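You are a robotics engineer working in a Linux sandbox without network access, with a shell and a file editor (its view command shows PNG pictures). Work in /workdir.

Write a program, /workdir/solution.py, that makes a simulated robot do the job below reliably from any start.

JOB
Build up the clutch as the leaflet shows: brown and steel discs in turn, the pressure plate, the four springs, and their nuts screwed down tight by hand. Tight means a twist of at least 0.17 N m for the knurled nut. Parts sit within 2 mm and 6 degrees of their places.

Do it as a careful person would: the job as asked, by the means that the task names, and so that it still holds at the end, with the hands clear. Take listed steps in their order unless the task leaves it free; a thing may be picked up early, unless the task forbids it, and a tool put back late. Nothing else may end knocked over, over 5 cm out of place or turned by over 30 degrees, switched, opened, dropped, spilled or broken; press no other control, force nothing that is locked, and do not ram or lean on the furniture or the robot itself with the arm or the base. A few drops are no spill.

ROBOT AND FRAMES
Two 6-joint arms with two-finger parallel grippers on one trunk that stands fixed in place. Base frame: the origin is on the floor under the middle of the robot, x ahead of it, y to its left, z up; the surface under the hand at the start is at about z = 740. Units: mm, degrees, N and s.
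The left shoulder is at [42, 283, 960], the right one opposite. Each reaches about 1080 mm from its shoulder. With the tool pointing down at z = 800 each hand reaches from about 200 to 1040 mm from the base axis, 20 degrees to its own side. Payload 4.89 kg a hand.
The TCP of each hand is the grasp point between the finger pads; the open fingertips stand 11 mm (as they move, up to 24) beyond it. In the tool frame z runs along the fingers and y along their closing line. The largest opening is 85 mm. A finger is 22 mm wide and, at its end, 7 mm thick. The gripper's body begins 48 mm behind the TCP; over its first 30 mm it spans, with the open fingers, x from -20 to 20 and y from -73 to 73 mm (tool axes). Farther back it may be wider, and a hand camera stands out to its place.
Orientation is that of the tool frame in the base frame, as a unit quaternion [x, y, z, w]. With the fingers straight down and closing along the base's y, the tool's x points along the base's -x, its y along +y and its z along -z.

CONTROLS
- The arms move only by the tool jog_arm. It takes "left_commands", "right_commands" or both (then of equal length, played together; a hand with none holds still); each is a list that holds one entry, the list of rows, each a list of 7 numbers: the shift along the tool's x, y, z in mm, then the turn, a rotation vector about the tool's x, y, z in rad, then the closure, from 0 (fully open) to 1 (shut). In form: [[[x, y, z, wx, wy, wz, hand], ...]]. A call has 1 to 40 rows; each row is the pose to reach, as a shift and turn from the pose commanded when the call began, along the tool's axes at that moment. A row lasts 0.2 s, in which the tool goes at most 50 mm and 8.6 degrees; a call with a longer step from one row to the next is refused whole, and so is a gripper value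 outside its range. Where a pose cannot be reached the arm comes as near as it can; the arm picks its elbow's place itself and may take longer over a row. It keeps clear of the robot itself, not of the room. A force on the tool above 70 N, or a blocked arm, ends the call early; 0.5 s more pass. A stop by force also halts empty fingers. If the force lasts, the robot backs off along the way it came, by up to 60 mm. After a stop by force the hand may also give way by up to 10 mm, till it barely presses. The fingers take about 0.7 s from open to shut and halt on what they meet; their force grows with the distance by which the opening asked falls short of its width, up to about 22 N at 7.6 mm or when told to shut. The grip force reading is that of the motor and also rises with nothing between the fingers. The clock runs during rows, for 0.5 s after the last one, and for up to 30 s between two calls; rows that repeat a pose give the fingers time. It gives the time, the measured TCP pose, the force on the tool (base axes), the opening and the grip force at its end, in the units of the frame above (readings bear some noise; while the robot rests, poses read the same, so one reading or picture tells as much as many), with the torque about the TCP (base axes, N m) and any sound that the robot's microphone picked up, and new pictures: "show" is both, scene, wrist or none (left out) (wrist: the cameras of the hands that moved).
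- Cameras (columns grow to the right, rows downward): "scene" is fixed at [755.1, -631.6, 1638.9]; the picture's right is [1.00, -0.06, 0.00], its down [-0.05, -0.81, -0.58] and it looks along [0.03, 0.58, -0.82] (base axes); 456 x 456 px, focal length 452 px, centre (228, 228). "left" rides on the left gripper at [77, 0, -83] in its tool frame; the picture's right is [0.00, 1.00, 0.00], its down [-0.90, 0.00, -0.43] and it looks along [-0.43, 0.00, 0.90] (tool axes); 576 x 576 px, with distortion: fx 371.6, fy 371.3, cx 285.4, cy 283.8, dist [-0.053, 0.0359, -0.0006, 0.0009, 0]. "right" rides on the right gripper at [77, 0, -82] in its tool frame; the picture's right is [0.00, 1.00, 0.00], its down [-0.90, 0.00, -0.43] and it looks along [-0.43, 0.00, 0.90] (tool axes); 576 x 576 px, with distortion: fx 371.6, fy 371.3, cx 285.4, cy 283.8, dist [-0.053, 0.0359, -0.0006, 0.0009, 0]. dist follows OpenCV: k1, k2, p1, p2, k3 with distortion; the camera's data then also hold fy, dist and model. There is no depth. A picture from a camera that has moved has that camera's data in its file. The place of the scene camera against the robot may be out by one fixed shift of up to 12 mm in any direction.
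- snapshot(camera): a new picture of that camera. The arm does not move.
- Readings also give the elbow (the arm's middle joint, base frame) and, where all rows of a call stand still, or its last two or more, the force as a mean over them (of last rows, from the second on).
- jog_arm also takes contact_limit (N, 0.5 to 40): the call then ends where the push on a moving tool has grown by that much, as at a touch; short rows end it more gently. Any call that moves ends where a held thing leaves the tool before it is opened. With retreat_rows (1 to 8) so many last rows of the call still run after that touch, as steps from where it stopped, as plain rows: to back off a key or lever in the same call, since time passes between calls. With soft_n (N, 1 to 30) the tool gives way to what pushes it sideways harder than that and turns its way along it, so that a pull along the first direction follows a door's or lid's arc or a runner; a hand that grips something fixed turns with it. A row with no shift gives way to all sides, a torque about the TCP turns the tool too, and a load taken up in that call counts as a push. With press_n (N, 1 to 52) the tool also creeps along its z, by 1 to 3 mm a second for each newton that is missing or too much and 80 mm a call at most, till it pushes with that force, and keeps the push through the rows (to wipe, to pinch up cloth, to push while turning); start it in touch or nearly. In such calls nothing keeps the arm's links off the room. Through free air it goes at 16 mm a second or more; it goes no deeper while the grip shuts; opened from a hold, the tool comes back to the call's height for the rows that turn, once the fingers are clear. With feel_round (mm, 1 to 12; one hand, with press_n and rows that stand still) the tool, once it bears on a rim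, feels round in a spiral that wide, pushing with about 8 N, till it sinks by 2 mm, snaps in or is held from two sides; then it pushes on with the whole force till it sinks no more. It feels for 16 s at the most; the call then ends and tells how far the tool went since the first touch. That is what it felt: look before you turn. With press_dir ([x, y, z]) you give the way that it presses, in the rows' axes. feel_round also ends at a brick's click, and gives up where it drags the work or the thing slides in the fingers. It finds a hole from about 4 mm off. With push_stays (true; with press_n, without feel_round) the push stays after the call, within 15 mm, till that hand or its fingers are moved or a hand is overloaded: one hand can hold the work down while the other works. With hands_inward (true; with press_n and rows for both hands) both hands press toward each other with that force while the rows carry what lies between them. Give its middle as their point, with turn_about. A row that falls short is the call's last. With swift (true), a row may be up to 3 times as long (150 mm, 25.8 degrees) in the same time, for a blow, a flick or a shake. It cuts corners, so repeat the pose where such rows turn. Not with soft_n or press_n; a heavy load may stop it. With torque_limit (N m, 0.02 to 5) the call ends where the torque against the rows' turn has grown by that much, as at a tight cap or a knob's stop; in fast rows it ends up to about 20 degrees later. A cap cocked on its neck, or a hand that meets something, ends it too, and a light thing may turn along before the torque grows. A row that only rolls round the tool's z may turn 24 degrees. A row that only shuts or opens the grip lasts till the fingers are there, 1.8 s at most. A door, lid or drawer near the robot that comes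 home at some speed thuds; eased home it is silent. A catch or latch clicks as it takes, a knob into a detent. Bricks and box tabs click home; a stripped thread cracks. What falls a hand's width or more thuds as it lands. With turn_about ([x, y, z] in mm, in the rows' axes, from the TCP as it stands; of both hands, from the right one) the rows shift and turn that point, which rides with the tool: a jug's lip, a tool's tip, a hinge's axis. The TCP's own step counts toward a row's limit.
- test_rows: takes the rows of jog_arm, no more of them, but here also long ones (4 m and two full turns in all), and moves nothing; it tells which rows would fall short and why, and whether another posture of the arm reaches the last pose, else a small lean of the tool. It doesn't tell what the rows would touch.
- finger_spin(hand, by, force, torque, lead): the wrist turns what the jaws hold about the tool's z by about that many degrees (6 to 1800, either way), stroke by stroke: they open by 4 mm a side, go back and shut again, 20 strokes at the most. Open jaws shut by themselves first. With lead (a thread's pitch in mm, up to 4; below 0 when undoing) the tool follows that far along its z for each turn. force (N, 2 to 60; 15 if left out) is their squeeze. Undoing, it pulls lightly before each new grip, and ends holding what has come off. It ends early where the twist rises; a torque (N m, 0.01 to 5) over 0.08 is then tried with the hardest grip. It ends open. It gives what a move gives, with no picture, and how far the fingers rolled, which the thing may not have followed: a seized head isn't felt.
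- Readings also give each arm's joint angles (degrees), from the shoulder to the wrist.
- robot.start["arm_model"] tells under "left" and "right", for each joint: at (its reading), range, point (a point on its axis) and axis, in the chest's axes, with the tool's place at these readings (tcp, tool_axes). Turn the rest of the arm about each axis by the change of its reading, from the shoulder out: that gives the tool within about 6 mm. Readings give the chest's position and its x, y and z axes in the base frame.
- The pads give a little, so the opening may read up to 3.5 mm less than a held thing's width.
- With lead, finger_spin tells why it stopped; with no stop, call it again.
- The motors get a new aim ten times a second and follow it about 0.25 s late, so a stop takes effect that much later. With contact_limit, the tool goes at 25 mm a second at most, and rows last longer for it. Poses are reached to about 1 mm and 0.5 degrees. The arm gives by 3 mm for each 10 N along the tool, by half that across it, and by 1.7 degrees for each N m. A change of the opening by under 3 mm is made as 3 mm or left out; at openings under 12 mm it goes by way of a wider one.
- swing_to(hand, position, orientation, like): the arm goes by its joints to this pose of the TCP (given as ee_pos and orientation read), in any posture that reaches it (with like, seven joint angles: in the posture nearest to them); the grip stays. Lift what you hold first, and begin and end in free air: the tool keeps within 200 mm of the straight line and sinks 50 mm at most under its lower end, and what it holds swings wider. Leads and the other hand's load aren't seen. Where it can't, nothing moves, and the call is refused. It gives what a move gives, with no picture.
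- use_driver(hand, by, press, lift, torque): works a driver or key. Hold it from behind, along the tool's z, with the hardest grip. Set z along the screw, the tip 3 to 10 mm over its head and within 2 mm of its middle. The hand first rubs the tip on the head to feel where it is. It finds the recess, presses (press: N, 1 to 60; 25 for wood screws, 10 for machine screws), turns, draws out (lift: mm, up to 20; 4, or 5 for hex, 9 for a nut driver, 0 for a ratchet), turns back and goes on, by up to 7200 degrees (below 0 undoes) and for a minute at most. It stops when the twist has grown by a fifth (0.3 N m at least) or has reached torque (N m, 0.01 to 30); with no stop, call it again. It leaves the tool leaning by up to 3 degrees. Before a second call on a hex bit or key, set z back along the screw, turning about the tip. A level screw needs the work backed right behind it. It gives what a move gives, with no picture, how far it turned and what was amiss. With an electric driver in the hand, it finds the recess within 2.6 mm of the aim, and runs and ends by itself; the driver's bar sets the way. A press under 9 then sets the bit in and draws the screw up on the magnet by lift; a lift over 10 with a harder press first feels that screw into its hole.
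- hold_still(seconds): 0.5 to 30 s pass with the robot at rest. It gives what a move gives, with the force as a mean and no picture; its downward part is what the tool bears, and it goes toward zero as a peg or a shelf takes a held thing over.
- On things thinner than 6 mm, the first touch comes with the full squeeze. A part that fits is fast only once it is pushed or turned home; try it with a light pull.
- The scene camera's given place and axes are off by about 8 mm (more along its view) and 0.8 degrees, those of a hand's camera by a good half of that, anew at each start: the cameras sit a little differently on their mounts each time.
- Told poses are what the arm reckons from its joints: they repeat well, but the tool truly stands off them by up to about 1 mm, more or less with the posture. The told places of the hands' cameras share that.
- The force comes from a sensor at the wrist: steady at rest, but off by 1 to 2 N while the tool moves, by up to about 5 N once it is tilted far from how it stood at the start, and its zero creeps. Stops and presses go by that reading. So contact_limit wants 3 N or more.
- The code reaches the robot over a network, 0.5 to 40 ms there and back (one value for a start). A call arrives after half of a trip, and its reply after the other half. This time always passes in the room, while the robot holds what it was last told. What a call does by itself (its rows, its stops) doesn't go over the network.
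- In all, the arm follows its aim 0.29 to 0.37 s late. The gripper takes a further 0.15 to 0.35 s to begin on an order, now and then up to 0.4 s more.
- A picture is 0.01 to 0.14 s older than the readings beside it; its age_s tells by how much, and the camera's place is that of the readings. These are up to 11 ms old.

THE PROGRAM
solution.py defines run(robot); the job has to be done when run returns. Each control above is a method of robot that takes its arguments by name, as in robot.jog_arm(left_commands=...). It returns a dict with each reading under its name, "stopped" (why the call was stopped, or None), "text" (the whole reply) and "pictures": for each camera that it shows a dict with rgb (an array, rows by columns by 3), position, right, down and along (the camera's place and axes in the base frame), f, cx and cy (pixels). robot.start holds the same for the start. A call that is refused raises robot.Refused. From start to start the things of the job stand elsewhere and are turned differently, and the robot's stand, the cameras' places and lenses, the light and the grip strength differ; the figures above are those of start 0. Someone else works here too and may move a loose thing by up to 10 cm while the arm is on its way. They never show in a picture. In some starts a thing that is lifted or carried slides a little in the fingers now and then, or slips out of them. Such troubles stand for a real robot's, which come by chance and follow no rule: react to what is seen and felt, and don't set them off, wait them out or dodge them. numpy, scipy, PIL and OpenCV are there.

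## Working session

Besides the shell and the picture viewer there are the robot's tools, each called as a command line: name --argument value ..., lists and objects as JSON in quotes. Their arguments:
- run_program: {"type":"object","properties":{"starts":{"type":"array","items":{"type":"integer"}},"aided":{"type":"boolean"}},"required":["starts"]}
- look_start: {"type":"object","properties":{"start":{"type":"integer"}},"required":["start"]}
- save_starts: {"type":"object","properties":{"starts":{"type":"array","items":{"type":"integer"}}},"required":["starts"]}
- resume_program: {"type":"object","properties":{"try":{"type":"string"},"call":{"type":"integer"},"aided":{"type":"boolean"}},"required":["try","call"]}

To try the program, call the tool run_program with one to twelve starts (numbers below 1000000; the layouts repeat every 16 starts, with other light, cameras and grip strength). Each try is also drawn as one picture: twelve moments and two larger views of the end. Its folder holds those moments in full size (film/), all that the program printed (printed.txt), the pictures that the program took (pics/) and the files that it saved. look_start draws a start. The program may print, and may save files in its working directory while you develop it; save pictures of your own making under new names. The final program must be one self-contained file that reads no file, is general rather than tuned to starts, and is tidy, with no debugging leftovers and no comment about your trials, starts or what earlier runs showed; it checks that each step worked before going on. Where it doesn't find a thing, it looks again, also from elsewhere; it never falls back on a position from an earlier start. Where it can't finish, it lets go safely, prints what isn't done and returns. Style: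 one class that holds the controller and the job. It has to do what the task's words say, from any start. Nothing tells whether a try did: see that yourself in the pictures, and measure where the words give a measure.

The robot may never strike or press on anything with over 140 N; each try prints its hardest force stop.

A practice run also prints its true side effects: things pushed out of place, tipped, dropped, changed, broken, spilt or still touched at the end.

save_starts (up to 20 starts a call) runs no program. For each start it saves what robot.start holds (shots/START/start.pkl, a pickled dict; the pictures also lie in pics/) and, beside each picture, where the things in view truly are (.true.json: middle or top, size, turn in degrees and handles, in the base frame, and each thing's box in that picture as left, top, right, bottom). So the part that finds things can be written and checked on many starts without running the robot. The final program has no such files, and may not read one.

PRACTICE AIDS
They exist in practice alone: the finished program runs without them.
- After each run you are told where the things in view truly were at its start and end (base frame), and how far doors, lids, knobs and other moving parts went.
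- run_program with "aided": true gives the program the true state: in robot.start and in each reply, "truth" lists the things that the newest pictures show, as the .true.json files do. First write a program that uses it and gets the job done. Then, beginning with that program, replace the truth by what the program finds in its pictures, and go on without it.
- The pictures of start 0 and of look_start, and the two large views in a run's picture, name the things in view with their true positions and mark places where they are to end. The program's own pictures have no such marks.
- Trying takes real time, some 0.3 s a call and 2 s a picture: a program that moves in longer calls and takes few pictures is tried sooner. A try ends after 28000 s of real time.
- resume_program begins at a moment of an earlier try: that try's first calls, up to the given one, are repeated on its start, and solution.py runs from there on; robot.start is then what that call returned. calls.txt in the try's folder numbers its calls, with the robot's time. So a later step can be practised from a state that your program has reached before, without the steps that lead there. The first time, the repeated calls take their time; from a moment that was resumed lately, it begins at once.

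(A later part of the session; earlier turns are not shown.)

```bash
cd /workdir; ls; wc -l src/*.py dev/*; cat src/a_geometry.py
```

```text
dev
pics
runs
shots
solution.py
src
start0
view
   256 src/a_geometry.py
   330 src/b_vision.py
   426 src/c_robot.py
     4 dev/ba1.pkl
    91 dev/ba1.py
     0 dev/ba2.pkl
    32 dev/ba2.py
     3 dev/build.sh
     0 dev/cal0.pkl
     0 dev/cal1r.pkl
    15 dev/col.py
    25 dev/common.py
    28 dev/fing.py
    16 dev/fing2.py
    28 dev/geo.py
    44 dev/gfit.py
    13 dev/job.py
     4 dev/lg.sh
    40 dev/lib0.py
    15 dev/mk.py
    21 dev/mont.py
    25 dev/sec.py
    52 dev/shp.py
     9 dev/sv.py
    18 dev/t1.py
    17 dev/t_col.py
    12 dev/t_held.py
    12 dev/t_mask.py
    21 dev/t_nut.py
    15 dev/t_post.py
    19 dev/t_start.py
    20 dev/t_wb.py
    68 dev/tail.py
    56 dev/vis0.py
  1735 total
"""Builds up the race clutch: five discs, the pressure plate, four springs and four nuts.

The left hand assembles; the right hand brings what the left cannot reach to a free place on the bench.
Lengths are in mm and angles in degrees. Poses are 4 x 4 matrices. A part's frame lies in the middle of
its underside, and the jig's frame on the bench under the middle of the basket, with z up.
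"""
from types import SimpleNamespace

import cv2
import numpy as np
from numpy.linalg import inv, norm
from scipy.ndimage import gaussian_filter1d
from scipy.spatial.transform import Rotation

HANDS = ("left", "right")
DISCS = ("brown", "steel")
SMALL = ("spring", "nut")
STACK = ("brown", "steel", "brown", "steel", "brown")

# The parts: outer radius, height, width between the pads, and turns that leave them looking the same.
RADIUS = {"brown": 73.5, "steel": 67.0, "plate": 66.5, "spring": 10.0, "nut": 12.0}
HEIGHT = {"brown": 3.0, "steel": 2.0, "plate": 30.0, "spring": 28.0, "nut": 13.0}
WIDTH = {"brown": 20.9, "steel": 17.1, "plate": 26.0, "spring": 20.0, "nut": 24.0}
WALL_MIDDLE = {"brown": 63.05, "steel": 58.45}
PLATE_FACE = 10.0

# The jig: heights over the bench, and the four posts.
RAIL_TOP, FLANGE, HUB_TOP, BASKET_TOP, POST_TOP, STUD_TOP = 12.0, 46.0, 64.0, 70.0, 94.0, 109.0
POSTS = 24.75 * np.array([[1, -1], [1, 1], [-1, -1], [-1, 1]])

# The map of the bench: x and y of its first cell, its number of cells and their size.
MAP_ORIGIN, MAP_SHAPE, CELL = np.array([440.0, -640.0]), (330, 700), 2.0

# Mixes of red, green and blue that are higher on the inner side of an edge than on its outer side.
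ANY, LIGHT, DARK = np.zeros(3), np.ones(3) / 3, -np.ones(3) / 3
NOT_BENCH, COLOURED = np.array([1.3, 0.0, -0.7]), np.array([0.6, 0.0, -0.6])

DOWN = np.diag([-1.0, 1.0, -1.0])


# ---------------------------------------------------------------- geometry

def turn(axis, angle):
    return Rotation.from_euler(axis, angle, degrees=True).as_matrix()


def frame(rotation=None, position=(0, 0, 0)):
    pose = np.eye(4)
    pose[:3, 3] = position
    if rotation is not None:
        pose[:3, :3] = rotation
    return pose


def apply(pose, points):
    return np.asarray(points, float) @ pose[:3, :3].T + pose[:3, 3]


def nudged(pose, change):
    """The pose after a shift and a rotation vector (rad) in its own axes."""
    return pose @ frame(cv2.Rodrigues(np.array(change[3:6], float))[0], change[:3])


def raised(pose, height):
    return frame(None, (0, 0, height)) @ pose


def wrap(angle, period=360.0):
    return (angle + period / 2) % period - period / 2


def yaw_of(pose):
    return np.degrees(np.arctan2(pose[1, 0], pose[0, 0]))


def tilt_of(pose):
    return np.degrees(np.arccos(min(1.0, abs(pose[2, 2]))))


def apart(first, second):
    return norm(first[:3, 3] - second[:3, 3])


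def angle_between(first, second):
    return np.degrees(Rotation.from_matrix(first[:3, :3].T @ second[:3, :3]).magnitude())


def tool_frame(position, yaw=0.0, lean=0.0):
    """The tool pointing down, leaning about its closing line so that the fingers point away from the camera."""
    return frame(turn("z", yaw) @ turn("y", -lean) @ DOWN, position)


def fingertip(opening):
    """How far the fingertips stand beyond the TCP."""
    return np.sqrt(57.05 ** 2 - (opening / 2 - 5) ** 2) - 32.3


def box(xs, ys, zs):
    return np.array([(x, y, z) for x in xs for y in ys for z in zs], float)


def gripper_blocks(opening):
    """The corners of convex blocks that enclose the fingers and their links, in the tool frame."""
    half, tip = opening / 2, fingertip(opening)
    blocks = [box((-11, 11), (half, half + 7), (tip, tip - 38)),
              box((-8, 8), (half, half + 14), (tip - 10, tip - 38)),
              np.vstack([box((-14, 14), (half + 3, half + 21), (tip - 36,)), box((-20, 20), (4, 22), (-60,))]),
              np.vstack([box((-14, 14), (half + 3, half + 36), (tip - 44,)), box((-14, 14), (20, 74), (-65,))])]
    return [block * (1, side, 1) for block in blocks for side in (-1, 1)]


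def gripper_cloud(opening):
    """Points on the outside of the hand and its camera, in the tool frame."""
    half, tip = opening / 2, fingertip(opening)
    side = np.vstack([box(np.linspace(-11, 11, 5), (half, half + 7), (tip,)),
                      box((-11, 0, 11), (half, half + 7), (tip - 10, tip - 22)),
                      box((-8, 0, 8), (half + 14,), (tip - 10, tip - 22)),
                      box((-14, 0, 14), (half + 3, half + 21), (tip - 36,)),
                      box((-14, 0, 14), (half + 28, half + 36), (tip - 44,)),
                      box((-20, 0, 20), (0, 20, 40, 58, 73), (-48,)),
                      box((55, 77, 100), (0, 25), (-62,))])
    return np.vstack([side, side * (1, -1, 1)])


def clearance(points, obstacles):
    """The least gap between points and upright cylinders given as rows of x, y, radius and top."""
    if not len(obstacles):
        return 100.0
    beside = norm(points[:, None, :2] - obstacles[:, :2], axis=2) - obstacles[:, 2]
    return np.maximum(beside, 2 * (points[:, None, 2] - obstacles[:, 3])).min()


# ---------------------------------------------------------------- outlines
# An outline is an array with a row for each point on an edge: place, direction and colour mix.
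# Seen from above, the inner side of an edge lies to the left of its direction.

def edge(points, directions, mix):
    return np.hstack([points, directions, np.tile(mix, (len(points), 1))])


def arc(radius, z, count, mix=ANY, centre=(0, 0), span=(0, 360)):
    angle = np.radians(span[0] + (np.arange(count) + 0.5) / count * (span[1] - span[0]))
    cos, sin = np.cos(angle), np.sin(angle)
    return edge(np.c_[centre[0] + radius * cos, centre[1] + radius * sin, np.full(count, z)],
                np.c_[-sin, cos, np.zeros(count)], mix)


def line(start, end, count, mix=ANY):
    start, end = np.array(start, float), np.array(end, float)
    return edge(np.linspace(start, end, count), np.tile((end - start) / norm(end - start), (count, 1)), mix)


def around(count, *edges, first=0.0):
    rows = np.vstack(edges)
    turns = [turn("z", first + 360 * i / count) for i in range(count)]
    return np.vstack([np.hstack([rows[:, :3] @ each.T, rows[:, 3:6] @ each.T, rows[:, 6:]]) for each in turns])


def pad_outline(opening):
    half, tip = opening / 2, fingertip(opening)
    one = np.vstack([line((11, half + 1.48, tip - 5), (11, half + 1.48, tip - 35), 12, LIGHT),
                     line((11, half + 6.6, tip - 14), (11, half + 6.6, tip - 33), 8, DARK),
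                     line((-10.9, half, tip - 5), (-10.9, half, tip - 35), 12),
                     line((-7, half, tip), (7, half, tip), 8),
                     line((11, half + 2.2, tip - 37.4), (11, half + 5.5, tip - 37.4), 3)])
    return np.vstack([one, one * (1, -1, 1, -1, 1, -1, 1, 1, 1)])


def side_lines(radius, low, high, count, eye, mix, centre=(0, 0)):
    """The two lines along which an upright cylinder ends as seen from the eye."""
    towards = eye[:2] - centre
    if norm(towards) < 1.2 * radius:
        return np.zeros((0, 9))
    middle, half = np.arctan2(towards[1], towards[0]), np.arccos(radius / norm(towards))
    lines = []
    for angle, ends in ((middle + half, (low, high)), (middle - half, (high, low))):
        x, y = centre[0] + radius * np.cos(angle), centre[1] + radius * np.sin(angle)
        lines.append(line((x, y, ends[0]), (x, y, ends[1]), count, mix))
    return np.vstack(lines)


def small_outline(kind, eye):
    """The silhouette of a spring or a nut, and the nut's hole."""
    radius, inset = (9.65, 0.7) if kind == "spring" else (11.55, 0.0)
    height = HEIGHT[kind]
    rows = [side_lines(radius, 2, height - 2, int(height / 2), eye, COLOURED)]
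    for z, outward in ((inset, -1), (height - inset, 1)):
        rim = arc(radius, z, 36, COLOURED)
        wall_shows = (rim[:, :2] * (eye[:2] - rim[:, :2])).sum(1) > 0
        face_shows = (eye[2] - z) * outward > 0
        rim[:, 3:6] *= 1 if eye[2] > z else -1
        rows.append(rim[wall_shows != face_shows])
    if kind == "nut" and eye[2] > height + 30:
        rows.append(arc(3.2, height, 12, DARK))
    return np.vstack(rows)


def in_jig(points):
    """Which points of the jig's frame lie inside the basket, the hub or the posts."""
    x, y, z = points[..., 0], points[..., 1], points[..., 2]
    radius, angle = np.hypot(x, y), np.arctan2(y, x) % (np.pi / 6) - np.pi / 12
    out, across = radius * np.cos(angle), np.abs(radius * np.sin(angle))
    off_post = np.hypot(np.abs(x) - POSTS[0, 0], np.abs(y) - POSTS[0, 0])
    return ((radius < 65) & (z < FLANGE - 0.5) | (radius < 74) & (z < 37) | (radius < 80) & (z < 24)
            | (radius > 44) & (radius < 49) & (z < HUB_TOP - 0.5)
            | (radius > 49) & (out < 52.7) & (across < 6.5) & (z < HUB_TOP - 1)
            | (out > 68.5) & (out < 73.7) & (across < 12) & (z < BASKET_TOP - 1)
            | (off_post < 6.3) & (z < POST_TOP - 1) | (off_post < 3.2) & (z < STUD_TOP) | (radius < 7.5) & (z < 58))


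def in_sight(points, eye, inside):
    """Which points have nothing of a solid between themselves and the eye."""
    ways = (eye - points) / norm(eye - points, axis=1)[:, None]
    return ~inside(points[:, None] + ways[:, None] * np.arange(2.0, 110, 1.5)[:, None]).any(1)


JIG_EDGES = np.vstack([
    arc(65.5, FLANGE, 60), arc(43.8, HUB_TOP, 72), arc(7.85, 58.8, 16),
    around(12, arc(48.1, HUB_TOP, 2, span=(-6, 6)),
           line((68.7, 6.8, 54), (68.7, 6.8, 62), 3), line((68.7, -6.8, 54), (68.7, -6.8, 62), 3)),
    around(12, line((72.0, -6, BASKET_TOP), (72.0, 6, BASKET_TOP), 3),
           line((69.8, -6, BASKET_TOP), (69.8, 6, BASKET_TOP), 3), first=15),
    around(6, line((12.6, -5, 54.8), (12.6, 5, 54.8), 3)),
    around(4, arc(6.0, POST_TOP, 14, centre=POSTS[1]), arc(7.0, 11.2, 14, centre=(75, 75)),
           line((85.2, -55, 10.0), (85.2, 55, 10.0), 10))])

PART_EDGES = {
    "brown": np.vstack([arc(53.75, 3, 72, -NOT_BENCH),
                        around(12, arc(66.95, 3, 3, NOT_BENCH, span=(8, 22)),
                               line((73.5, -4, 3), (73.5, 4, 3), 3, NOT_BENCH),
                               line((69, -6.3, 3), (72, -6.3, 3), 2, NOT_BENCH),
                               line((72, 6.3, 3), (69, 6.3, 3), 2, NOT_BENCH))]),
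    "steel": np.vstack([arc(67.0, 2, 72, NOT_BENCH),
                        around(12, arc(53.5, 2, 3, -NOT_BENCH, span=(9, 21)),
                               line((49.9, -3.5, 2), (49.9, 3.5, 2), 3, -NOT_BENCH),
                               line((50.9, -5.85, 2), (51.9, -5.85, 2), 2, NOT_BENCH),
                               line((51.9, 5.85, 2), (50.9, 5.85, 2), 2, NOT_BENCH))]),
    "plate": np.vstack([arc(65.4, PLATE_FACE - 0.2, 60, LIGHT), arc(62.2, PLATE_FACE, 60, DARK),
                        around(4, arc(12.3, PLATE_FACE, 16, LIGHT, POSTS[1]), arc(10.55, PLATE_FACE, 16, DARK, POSTS[1])),
                        arc(10.5, 30.1, 24, LIGHT), arc(3.8, 30.1, 12, DARK)])}


def jig_outline(eye):
    posts = [side_lines(6.0, 72, 88, 4, eye, ANY, post) for post in POSTS]
    return np.vstack([JIG_EDGES[in_sight(JIG_EDGES[:, :3], eye, in_jig)], *posts])


def part_outline(kind, eye):
    if kind in SMALL:
        return small_outline(kind, eye)
    rows = PART_EDGES[kind]
    if kind == "plate":
        return rows[in_sight(rows[:, :3], eye, lambda p: (norm(p[..., :2], axis=-1) < 12) & (p[..., 2] < 29.5))]
    return rows
```

```bash
cd /workdir; cat src/b_vision.py
```

```text
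# ---------------------------------------------------------------- pictures

def camera_frame(picture):
    left, _, right = np.linalg.svd(np.array([picture["right"], picture["down"], picture["along"]]).T)
    return frame(left @ right, picture["position"])


def pixels(view, points):
    """Where points of the camera's frame show in the picture."""
    flat = points[..., :2] / np.maximum(points[..., 2:], 1.0)
    x, y = flat[..., 0], flat[..., 1]
    square = np.minimum(x * x + y * y, 1.5)
    k1, k2, p1, p2, k3 = view.dist
    gain = 1 + square * (k1 + square * (k2 + square * k3))
    return np.stack([x * gain + 2 * p1 * x * y + p2 * (square + 2 * x * x),
                     y * gain + 2 * p2 * x * y + p1 * (square + 2 * y * y)], -1) * view.focal + view.centre


def project(view, points):
    return pixels(view, apply(inv(view.camera), points))


def unproject(view, pixel, z):
    """The point at height z that shows at this pixel."""
    matrix = np.array([[view.focal[0], 0, view.centre[0]], [0, view.focal[1], view.centre[1]], [0, 0, 1]])
    flat = cv2.undistortPoints(np.array(pixel, float).reshape(1, 1, 2), matrix, view.dist)[0, 0]
    way = view.camera[:3, :3] @ (*flat, 1)
    return view.camera[:3, 3] + way * (z - view.camera[2, 3]) / min(way[2], -1e-3)


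def sample(layer, spots):
    spots = np.atleast_3d(spots).astype(np.float32) if spots.ndim == 3 else spots[None].astype(np.float32)
    return cv2.remap(layer, spots[..., 0], spots[..., 1], cv2.INTER_LINEAR)


def hull_mask(view, spots):
    mask = np.zeros(view.image.shape[:2], np.uint8)
    corners = cv2.convexHull(np.round(np.clip(spots, -2000, 2000) * 8).astype(np.int32))
    return cv2.fillConvexPoly(mask, corners, 1, shift=3)


def make_view(picture, tool, opening, mount, balance):
    """A hand camera's picture, freed of its colour cast and sorted into colours."""
    view = SimpleNamespace(image=(picture["rgb"] * balance).astype(np.float32), tool=tool, camera=tool @ mount,
                           opening=opening, focal=np.array([picture["f"], picture.get("fy", picture["f"])]),
                           centre=np.array([picture["cx"], picture["cy"]]),
                           dist=np.array(picture.get("dist", np.zeros(5)), float))
    blocks = gripper_blocks(opening) + [box((-20, 17), (-40, 40), (-48, -65))]
    gripper = np.max([hull_mask(view, pixels(view, apply(inv(mount), block))) for block in blocks], axis=0)
    view.free = 1 - cv2.dilate(gripper, np.ones((7, 7), np.uint8)).astype(np.float32)
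    view.free[:3] = view.free[-3:] = view.free[:, :3] = view.free[:, -3:] = 0
    red, green, blue = np.log(cv2.GaussianBlur(view.image, (0, 0), 1.0) + 6).transpose(2, 0, 1)
    warm, light = red - blue, (red + green + blue) / 3
    bench = (warm < -0.12) & (view.free > 0)
    light -= np.median(light[bench] if bench.sum() > 5000 else light)
    colours = {"bench": bench & (light > -0.6),
               "dark": (light < -0.42) & (warm > -0.2) & (warm < 0.25),
               "steel": (light > -0.42) & (warm > -0.12) & (warm < 0.18),
               "brown": (warm > 0.18) & (warm < 0.9) & (red - green > 0.06),
               "spring": (green - blue > 0.4) & (red - green < 0.3),
               "nut": (warm > 0.8) & (red - green > 0.38)}
    view.colour = {name: layer * view.free for name, layer in colours.items()}
    return view


def find_edges(view, spots, normals, mixes, reach):
    """How far along its normal an edge lies from each spot, and whether there is one."""
    steps = np.arange(-reach - 2, reach + 2.01, 0.5)
    across = spots[:, None] + steps[:, None] * normals[:, None]
    along = (normals[:, ::-1] * (1, -1))[:, None]
    profile = sum(sample(view.image, across + k * along) for k in (-1, 0, 1)) / 3
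    slope = 2 * gaussian_filter1d(profile, 1.5, axis=1, order=1, mode="nearest")
    strength = np.where(mixes.any(1)[:, None], np.einsum("nsc,nc->ns", slope, mixes), np.sqrt((slope ** 2).mean(2)))
    inner, offsets = strength[:, 1:-1], steps[1:-1]
    peaks = (inner >= strength[:, :-2]) & (inner > strength[:, 2:]) & (inner > 2.5) & (np.abs(offsets) <= reach)
    merit = peaks * np.sqrt(np.abs(inner)) * np.exp(-(offsets / reach) ** 2)
    rows, best = np.arange(len(spots)), merit.argmax(1)
    before, top, after = (strength[rows, best + k] for k in range(3))
    return offsets[best] + 0.25 * (before - after) / np.minimum(before - 2 * top + after, -1e-6), peaks.any(1)


def lay_over(view, rows, seen_at, masked=True):
    """The outline's rows that show in the picture, with their pixels and their normals there."""
    spots = pixels(view, apply(seen_at, rows[:, :3]))
    ways = pixels(view, apply(seen_at, rows[:, :3] + 0.5 * rows[:, 3:6])) - spots
    lengths = norm(ways, axis=1)
    shown = lengths > 0.15
    if masked and len(rows):
        shown &= sample(view.free, spots)[0] > 0.99
    return rows[shown], spots[shown], ways[shown, ::-1] * (1, -1) / lengths[shown, None]


def fit(terms, spread, reaches):
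    """Finds the unknowns that lay outlines on the edges of pictures.

    A term is a view, a function from the eye to an outline, a function from the unknowns to the outline's
    pose before the camera, and whether the gripper may hide it. The unknowns are near zero, within their
    spread. Returns them, the share of the points that lie on an edge, and the number of points in view.
    """
    spread = np.maximum(np.array(spread, float), 1e-6)
    unknowns, share, count = np.zeros(len(spread)), 0.0, 0
    for reach in reaches:
        misses, slopes, count = [], [], 0
        for view, outline, seen_at, masked in terms:
            pose = seen_at(unknowns)
            rows, spots, normals = lay_over(view, outline(inv(pose)[:3, 3]), pose, masked)
            count += len(rows)
            if len(rows):
                offsets, found = find_edges(view, spots, normals, rows[:, 6:], reach)
                moved = [pixels(view, apply(seen_at(unknowns + step), rows[found, :3])) - spots[found]
                         for step in 1e-4 * np.eye(len(spread))]
                slopes.append(1e4 * np.einsum("knc,nc->nk", moved, normals[found]))
                misses.append(offsets[found])
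        if count < 8:
            return unknowns, 0.0, count
        misses, slopes, change = np.concatenate(misses), np.vstack(slopes), np.zeros(len(spread))
        for _ in range(6):
            weights = 1 / (1 + ((slopes @ change - misses) / (reach / 4)) ** 2)
            change = np.linalg.solve(slopes.T @ (slopes * weights[:, None]) + np.diag(spread ** -2),
                                     slopes.T @ (weights * misses) - unknowns / spread ** 2)
        unknowns = unknowns + change
        share = (np.abs(slopes @ change - misses) < 1.0).sum() / count
    return unknowns, share, count


def fit_pose(views, outline, guess, spread, reaches, masked=True):
    """The pose near the guess at which an outline fits these views, and the share of it that fits."""
    terms = [(view, outline, lambda x, back=inv(view.camera): back @ nudged(guess, x), masked) for view in views]
    change, share, count = fit(terms, spread, reaches)
    return nudged(guess, change), share * min(1.0, count / 20)


def map_points(z):
    cells = np.stack(np.meshgrid(*map(np.arange, MAP_SHAPE), indexing="ij"), -1)
    return np.dstack([MAP_ORIGIN + CELL * cells, np.full(MAP_SHAPE, z)])


def ring_mean(layer, seen, inner, outer):
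    """The mean of a map's seen cells in a ring about each cell, and the share of the ring that was seen."""
    cells = np.arange(-int(outer / CELL), int(outer / CELL) + 1) * CELL
    radius = np.hypot(*np.meshgrid(cells, cells))
    kernel = ((radius >= inner) & (radius <= outer)).astype(np.float32)
    total, share = (cv2.filter2D(each, -1, kernel / kernel.sum(), borderType=cv2.BORDER_CONSTANT)
                    for each in (layer, seen))
    return total / np.maximum(share, 0.05), share


def round_things(view, colour, z, body, voids, least):
    """The places at height z about which a colour fills one ring and is missing from others."""
    points = map_points(z)
    spots = project(view, points)
    layer, seen = sample(view.colour[colour], spots), sample(view.free, spots)
    score, share = ring_mean(layer, seen, *body)
    for void in voids:
        score = score - ring_mean(layer, seen, *void)[0]
    score[share < 0.55] = 0
    places = []
    while score.max() > least:
        places.append(points[np.unravel_index(score.argmax(), MAP_SHAPE)])
        score[norm(points - places[-1], axis=2) < 55] = 0
    return places


def best_yaw(view, kind, pose):
    """The pose turned about its axis so that tabs, teeth or holes lie where the picture shows them."""
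    period, radii, z = {"brown": (30, (69.5, 71, 72), 3), "steel": (30, (50.7, 51.5, 52.3), 2),
                        "plate": (90, (24, 33, 35, 37, 46), PLATE_FACE)}[kind]
    points = np.array([arc(radius, z, 360)[:, :3] for radius in radii])
    spots = project(view, apply(pose, points))
    seen = sample(view.free, spots) > 0.99
    value = sample(view.image, spots) @ (LIGHT if kind == "plate" else NOT_BENCH)
    if not seen.any():
        return pose
    value = np.clip(value, *np.percentile(value[seen], (10, 90)))
    wave = ((value - value[seen].mean()) * seen) @ np.exp(2j * np.pi * (np.arange(360) + 0.5) / period)
    return pose @ frame(turn("z", np.angle(wave.sum()) * period / (2 * np.pi) - (45 if kind == "plate" else 0)))


def fit_large(view, kind, guess, leeway=10.0):
    """The pose of a disc or the plate that lies within the leeway of the guess, turned any way."""
    rims = {"brown": np.vstack([arc(53.75, 3, 60, -NOT_BENCH), arc(66.95, 3, 60, NOT_BENCH)]),
            "steel": np.vstack([arc(52.0, 2, 60, -NOT_BENCH), arc(67.0, 2, 90, NOT_BENCH)]),
            "plate": PART_EDGES["plate"][:120]}[kind]
    scale = view.focal[0] / apart(view.camera, guess)
    reaches = np.maximum(3, scale * leeway * np.array([1, 0.8, 0.6, 0.45, 0.3]))
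    pose, _ = fit_pose([view], lambda eye: rims, guess, (10, 10, 2, 0.04, 0.04, 0), reaches)
    return fit_pose([view], lambda eye: part_outline(kind, eye), best_yaw(view, kind, pose),
                    (5, 5, 5, 0.1, 0.1, 0.1), (6, 5, 4, 3, 2, 2))


def find_large(view, kind, bench):
    """The poses of the discs of one kind, or of the plate, that lie on the bench or its rails."""
    if kind == "plate":
        places, z = round_things(view, "dark", bench + PLATE_FACE, (14, 58), [(72, 84)], 0.55), bench
    else:
        places, z = round_things(view, kind, bench + 11, (56, 65), [(36, 46), (78, 86)], 0.35), bench + 9
    fits = [fit_large(view, kind, frame(None, (*place[:2], z))) for place in places]
    return [pose for pose, share in fits if share > 0.6 and abs(pose[2, 3] - z) < 25]


def small_hull(view, kind, pose):
    rims = np.vstack([arc(RADIUS[kind], z, 16)[:, :3] for z in (0, HEIGHT[kind])])
    return hull_mask(view, project(view, apply(pose, rims)))


def find_small(view, kind, floor):
    """The poses of the springs or nuts that stand or lie at the height of the floor."""
    layer = cv2.morphologyEx((view.colour[kind] > 0).astype(np.uint8), cv2.MORPH_CLOSE, np.ones((3, 3), np.uint8))
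    radius, height = RADIUS[kind], HEIGHT[kind]
    poses = []
    for contour in cv2.findContours(layer, cv2.RETR_EXTERNAL, cv2.CHAIN_APPROX_NONE)[0]:
        if len(contour) < 20:
            continue
        blob = cv2.dilate(hull_mask(view, contour[:, 0]), np.ones((3, 3), np.uint8))
        pixel = np.argwhere(blob).mean(0)[::-1]
        guesses = [frame(None, unproject(view, pixel, floor + height / 2) - (0, 0, height / 2))]
        guesses += [frame(turn("z", yaw) @ turn("y", 90), unproject(view, pixel, floor + radius))
                    @ frame(None, (0, 0, -height / 2)) for yaw in range(0, 180, 15)]
        hulls = [small_hull(view, kind, guess) * (view.free > 0) for guess in guesses]
        overlaps = np.array([(hull & blob).sum() / (hull | blob).sum() for hull in hulls])
        if overlaps.max() < 0.55:
            continue
        fits = []
        for index, spread in ((0, (5, 5, 0.05, 0, 0, 0)), (1 + overlaps[1:].argmax(), (0.05, 5, 5, 0.2, 0, 0))):
            pose, share = fit_pose([view], lambda eye: small_outline(kind, eye), guesses[index], spread, (6, 4, 3, 2))
            hull = small_hull(view, kind, pose) * (view.free > 0)
            overlap = (hull & blob).sum() / (hull | blob).sum()
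            fits.append((overlap + 0.5 * share + (0.1 if index == 0 else 0), overlap, pose))
        _, overlap, pose = max(fits, key=lambda each: each[0])
        if overlap > 0.7:
            poses.append(pose)
    return poses


def find_mount(view, told):
    """Where the camera sits in the tool frame, from the open finger pads in its picture."""
    rows = pad_outline(view.opening)
    _, _, normals = lay_over(view, rows, inv(told), masked=False)
    grey = cv2.GaussianBlur(view.image.mean(2), (0, 0), 2.0)
    slopes = [cv2.Sobel(grey, -1, dx, 1 - dx) for dx in (1, 0)]
    steps = np.arange(-12, 12.1, 0.8)
    shifts = box(steps, steps, steps)
    spots = pixels(view, apply(inv(told), rows[:, :3]) - shifts[:, None])
    across = sum(sample(slope, spots) * normals[:, axis] for axis, slope in enumerate(slopes))
    sign = rows[:, 6:].sum(1)
    merit = np.clip(np.where(sign == 0, np.abs(across), across * sign), -80, 80).sum(1)
    guess = told @ frame(None, shifts[merit.argmax()])
    change, share, _ = fit([(view, lambda eye: rows, lambda x: inv(nudged(guess, x)), False)],
                           (5, 5, 5, 0.02, 0.02, 0.02), (5, 4, 3, 2, 2))
    return nudged(guess, change), share


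def find_balance(view, mount):
    """The gains of red, green and blue that make the light sides of the fingers grey."""
    half, tip = view.opening / 2, fingertip(view.opening)
    side = box((11,), half + np.linspace(2.5, 5.5, 5), tip - np.linspace(4, 34, 30))
    white = np.median(sample(view.image, pixels(view, apply(inv(mount), np.vstack([side, side * (1, -1, 1)]))))[0], 0)
    return white.mean() / np.maximum(white, 1)


def find_jig(view, bench):
    """The places where the basket may stand, the likeliest first."""
    places = round_things(view, "steel", bench + 55, (0, 62), [(98, 112)], 0.45)
    sides = [project(view, place + arc(125, -55, 36)[:, :3]) for place in places]
    return [frame(None, (*place[:2], bench)) for place, spots in zip(places, sides)
            if sample(view.colour["bench"], spots).sum() > 0.7 * sample(view.free, spots).sum()]


def fit_jig(view, guess):
    """The jig's pose from a picture taken above it, given its place within two centimetres."""
    shifts = box(np.arange(-20, 20.1, 0.8), np.arange(-20, 20.1, 0.8), (0,))
    grey = cv2.GaussianBlur(view.image.mean(2), (0, 0), 1.0)
    merit = sum(weight * sample(grey, project(view, apply(guess, arc(radius, z, 24)[:, :3] + shifts[:, None]))).mean(1)
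                for weight, radius, z in ((1, 5, 59), (-1.5, 10, 56), (0.5, 20, 50)))
    centred = guess @ frame(None, shifts[merit.argmax()])
    fits = [fit_pose([view], jig_outline, centred @ frame(turn("z", yaw)), (2, 2, 1, 0, 0, 0.05), (5, 3, 2))
            for yaw in range(-45, 45, 5)]
    return fit_pose([view], jig_outline, max(fits, key=lambda each: each[1])[0], (2, 2, 2, 0, 0, 0.05), (4, 3, 2, 2))




def calibrate(views, mount, jig):
    """Refines the camera's mount and the jig's pose, and finds how far the fingers stand off the told TCP."""
    def offset(x):
        return frame(None, (x[6], x[7], 0))

    def placed(x):
        return nudged(jig, (*x[8:11], 0, 0, x[11]))

    terms = [(view, jig_outline, lambda x, tool=view.tool: inv(tool @ offset(x) @ nudged(mount, x)) @ placed(x), True)
             for view in views]
    terms += [(view, lambda eye, view=view: pad_outline(view.opening), lambda x: inv(nudged(mount, x)), False)
              for view in views]
    found, share, _ = fit(terms, (2, 2, 2, 0.01, 0.01, 0.01, 1, 1, 3, 3, 3, 0.02), (6, 5, 4, 3, 2, 2))
    return nudged(mount, found), offset(found), placed(found), share


def bench_share(view, points):
    """The share of these points at which the bare bench shows, of those that are in view."""
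    spots = project(view, points)
    return (sample(view.colour["bench"], spots).sum() + 0.5) / (sample(view.free, spots).sum() + 1)


def fit_held(view, kind, held, slack):
    """The pose in the tool frame of a held part that may have slid or drooped, and the share of it that fits.

    The pads fix it along the closing line; slack is how far it may be off in the ways that gravity doesn't move it.
    """
    grip = frame(None, (0, 0, fingertip(WIDTH[kind]) - 4))
    before = inv(view.camera) @ view.tool
    if kind in DISCS:
        spread = (slack, slack, 1.5, 0.05, 0.02, slack / 60)
        starts = [(0, 0, 0, np.radians(droop) * np.sign(held[1, 3]), 0, 0) for droop in (0, 3, 6, 9, 12, 15, -3)]
    else:
        spread = (slack, slack, 2, slack / 40, 0.05, 0.1 if kind == "plate" else 0)
        starts = [(0, 0, drop, 0, 0, 0) for drop in (0, 3, 6, 9, 12, 15)]

    def outline(eye):
        rows = part_outline(kind, eye)
        return rows * (1, 1, 1, 1, 1, 1, 0, 0, 0) if kind == "steel" else rows

    fits = []
    for start in starts:
        def pose(x, start=start):
            return nudged(grip, np.add(x, start)) @ inv(grip) @ held

        change, share, _ = fit([(view, outline, lambda x: before @ pose(x), kind not in SMALL)], spread, (6, 4, 3, 2, 2))
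        fits.append((pose(change), share))
    return max(fits, key=lambda each: each[1] + (0.03 if each is fits[0] else 0))
```

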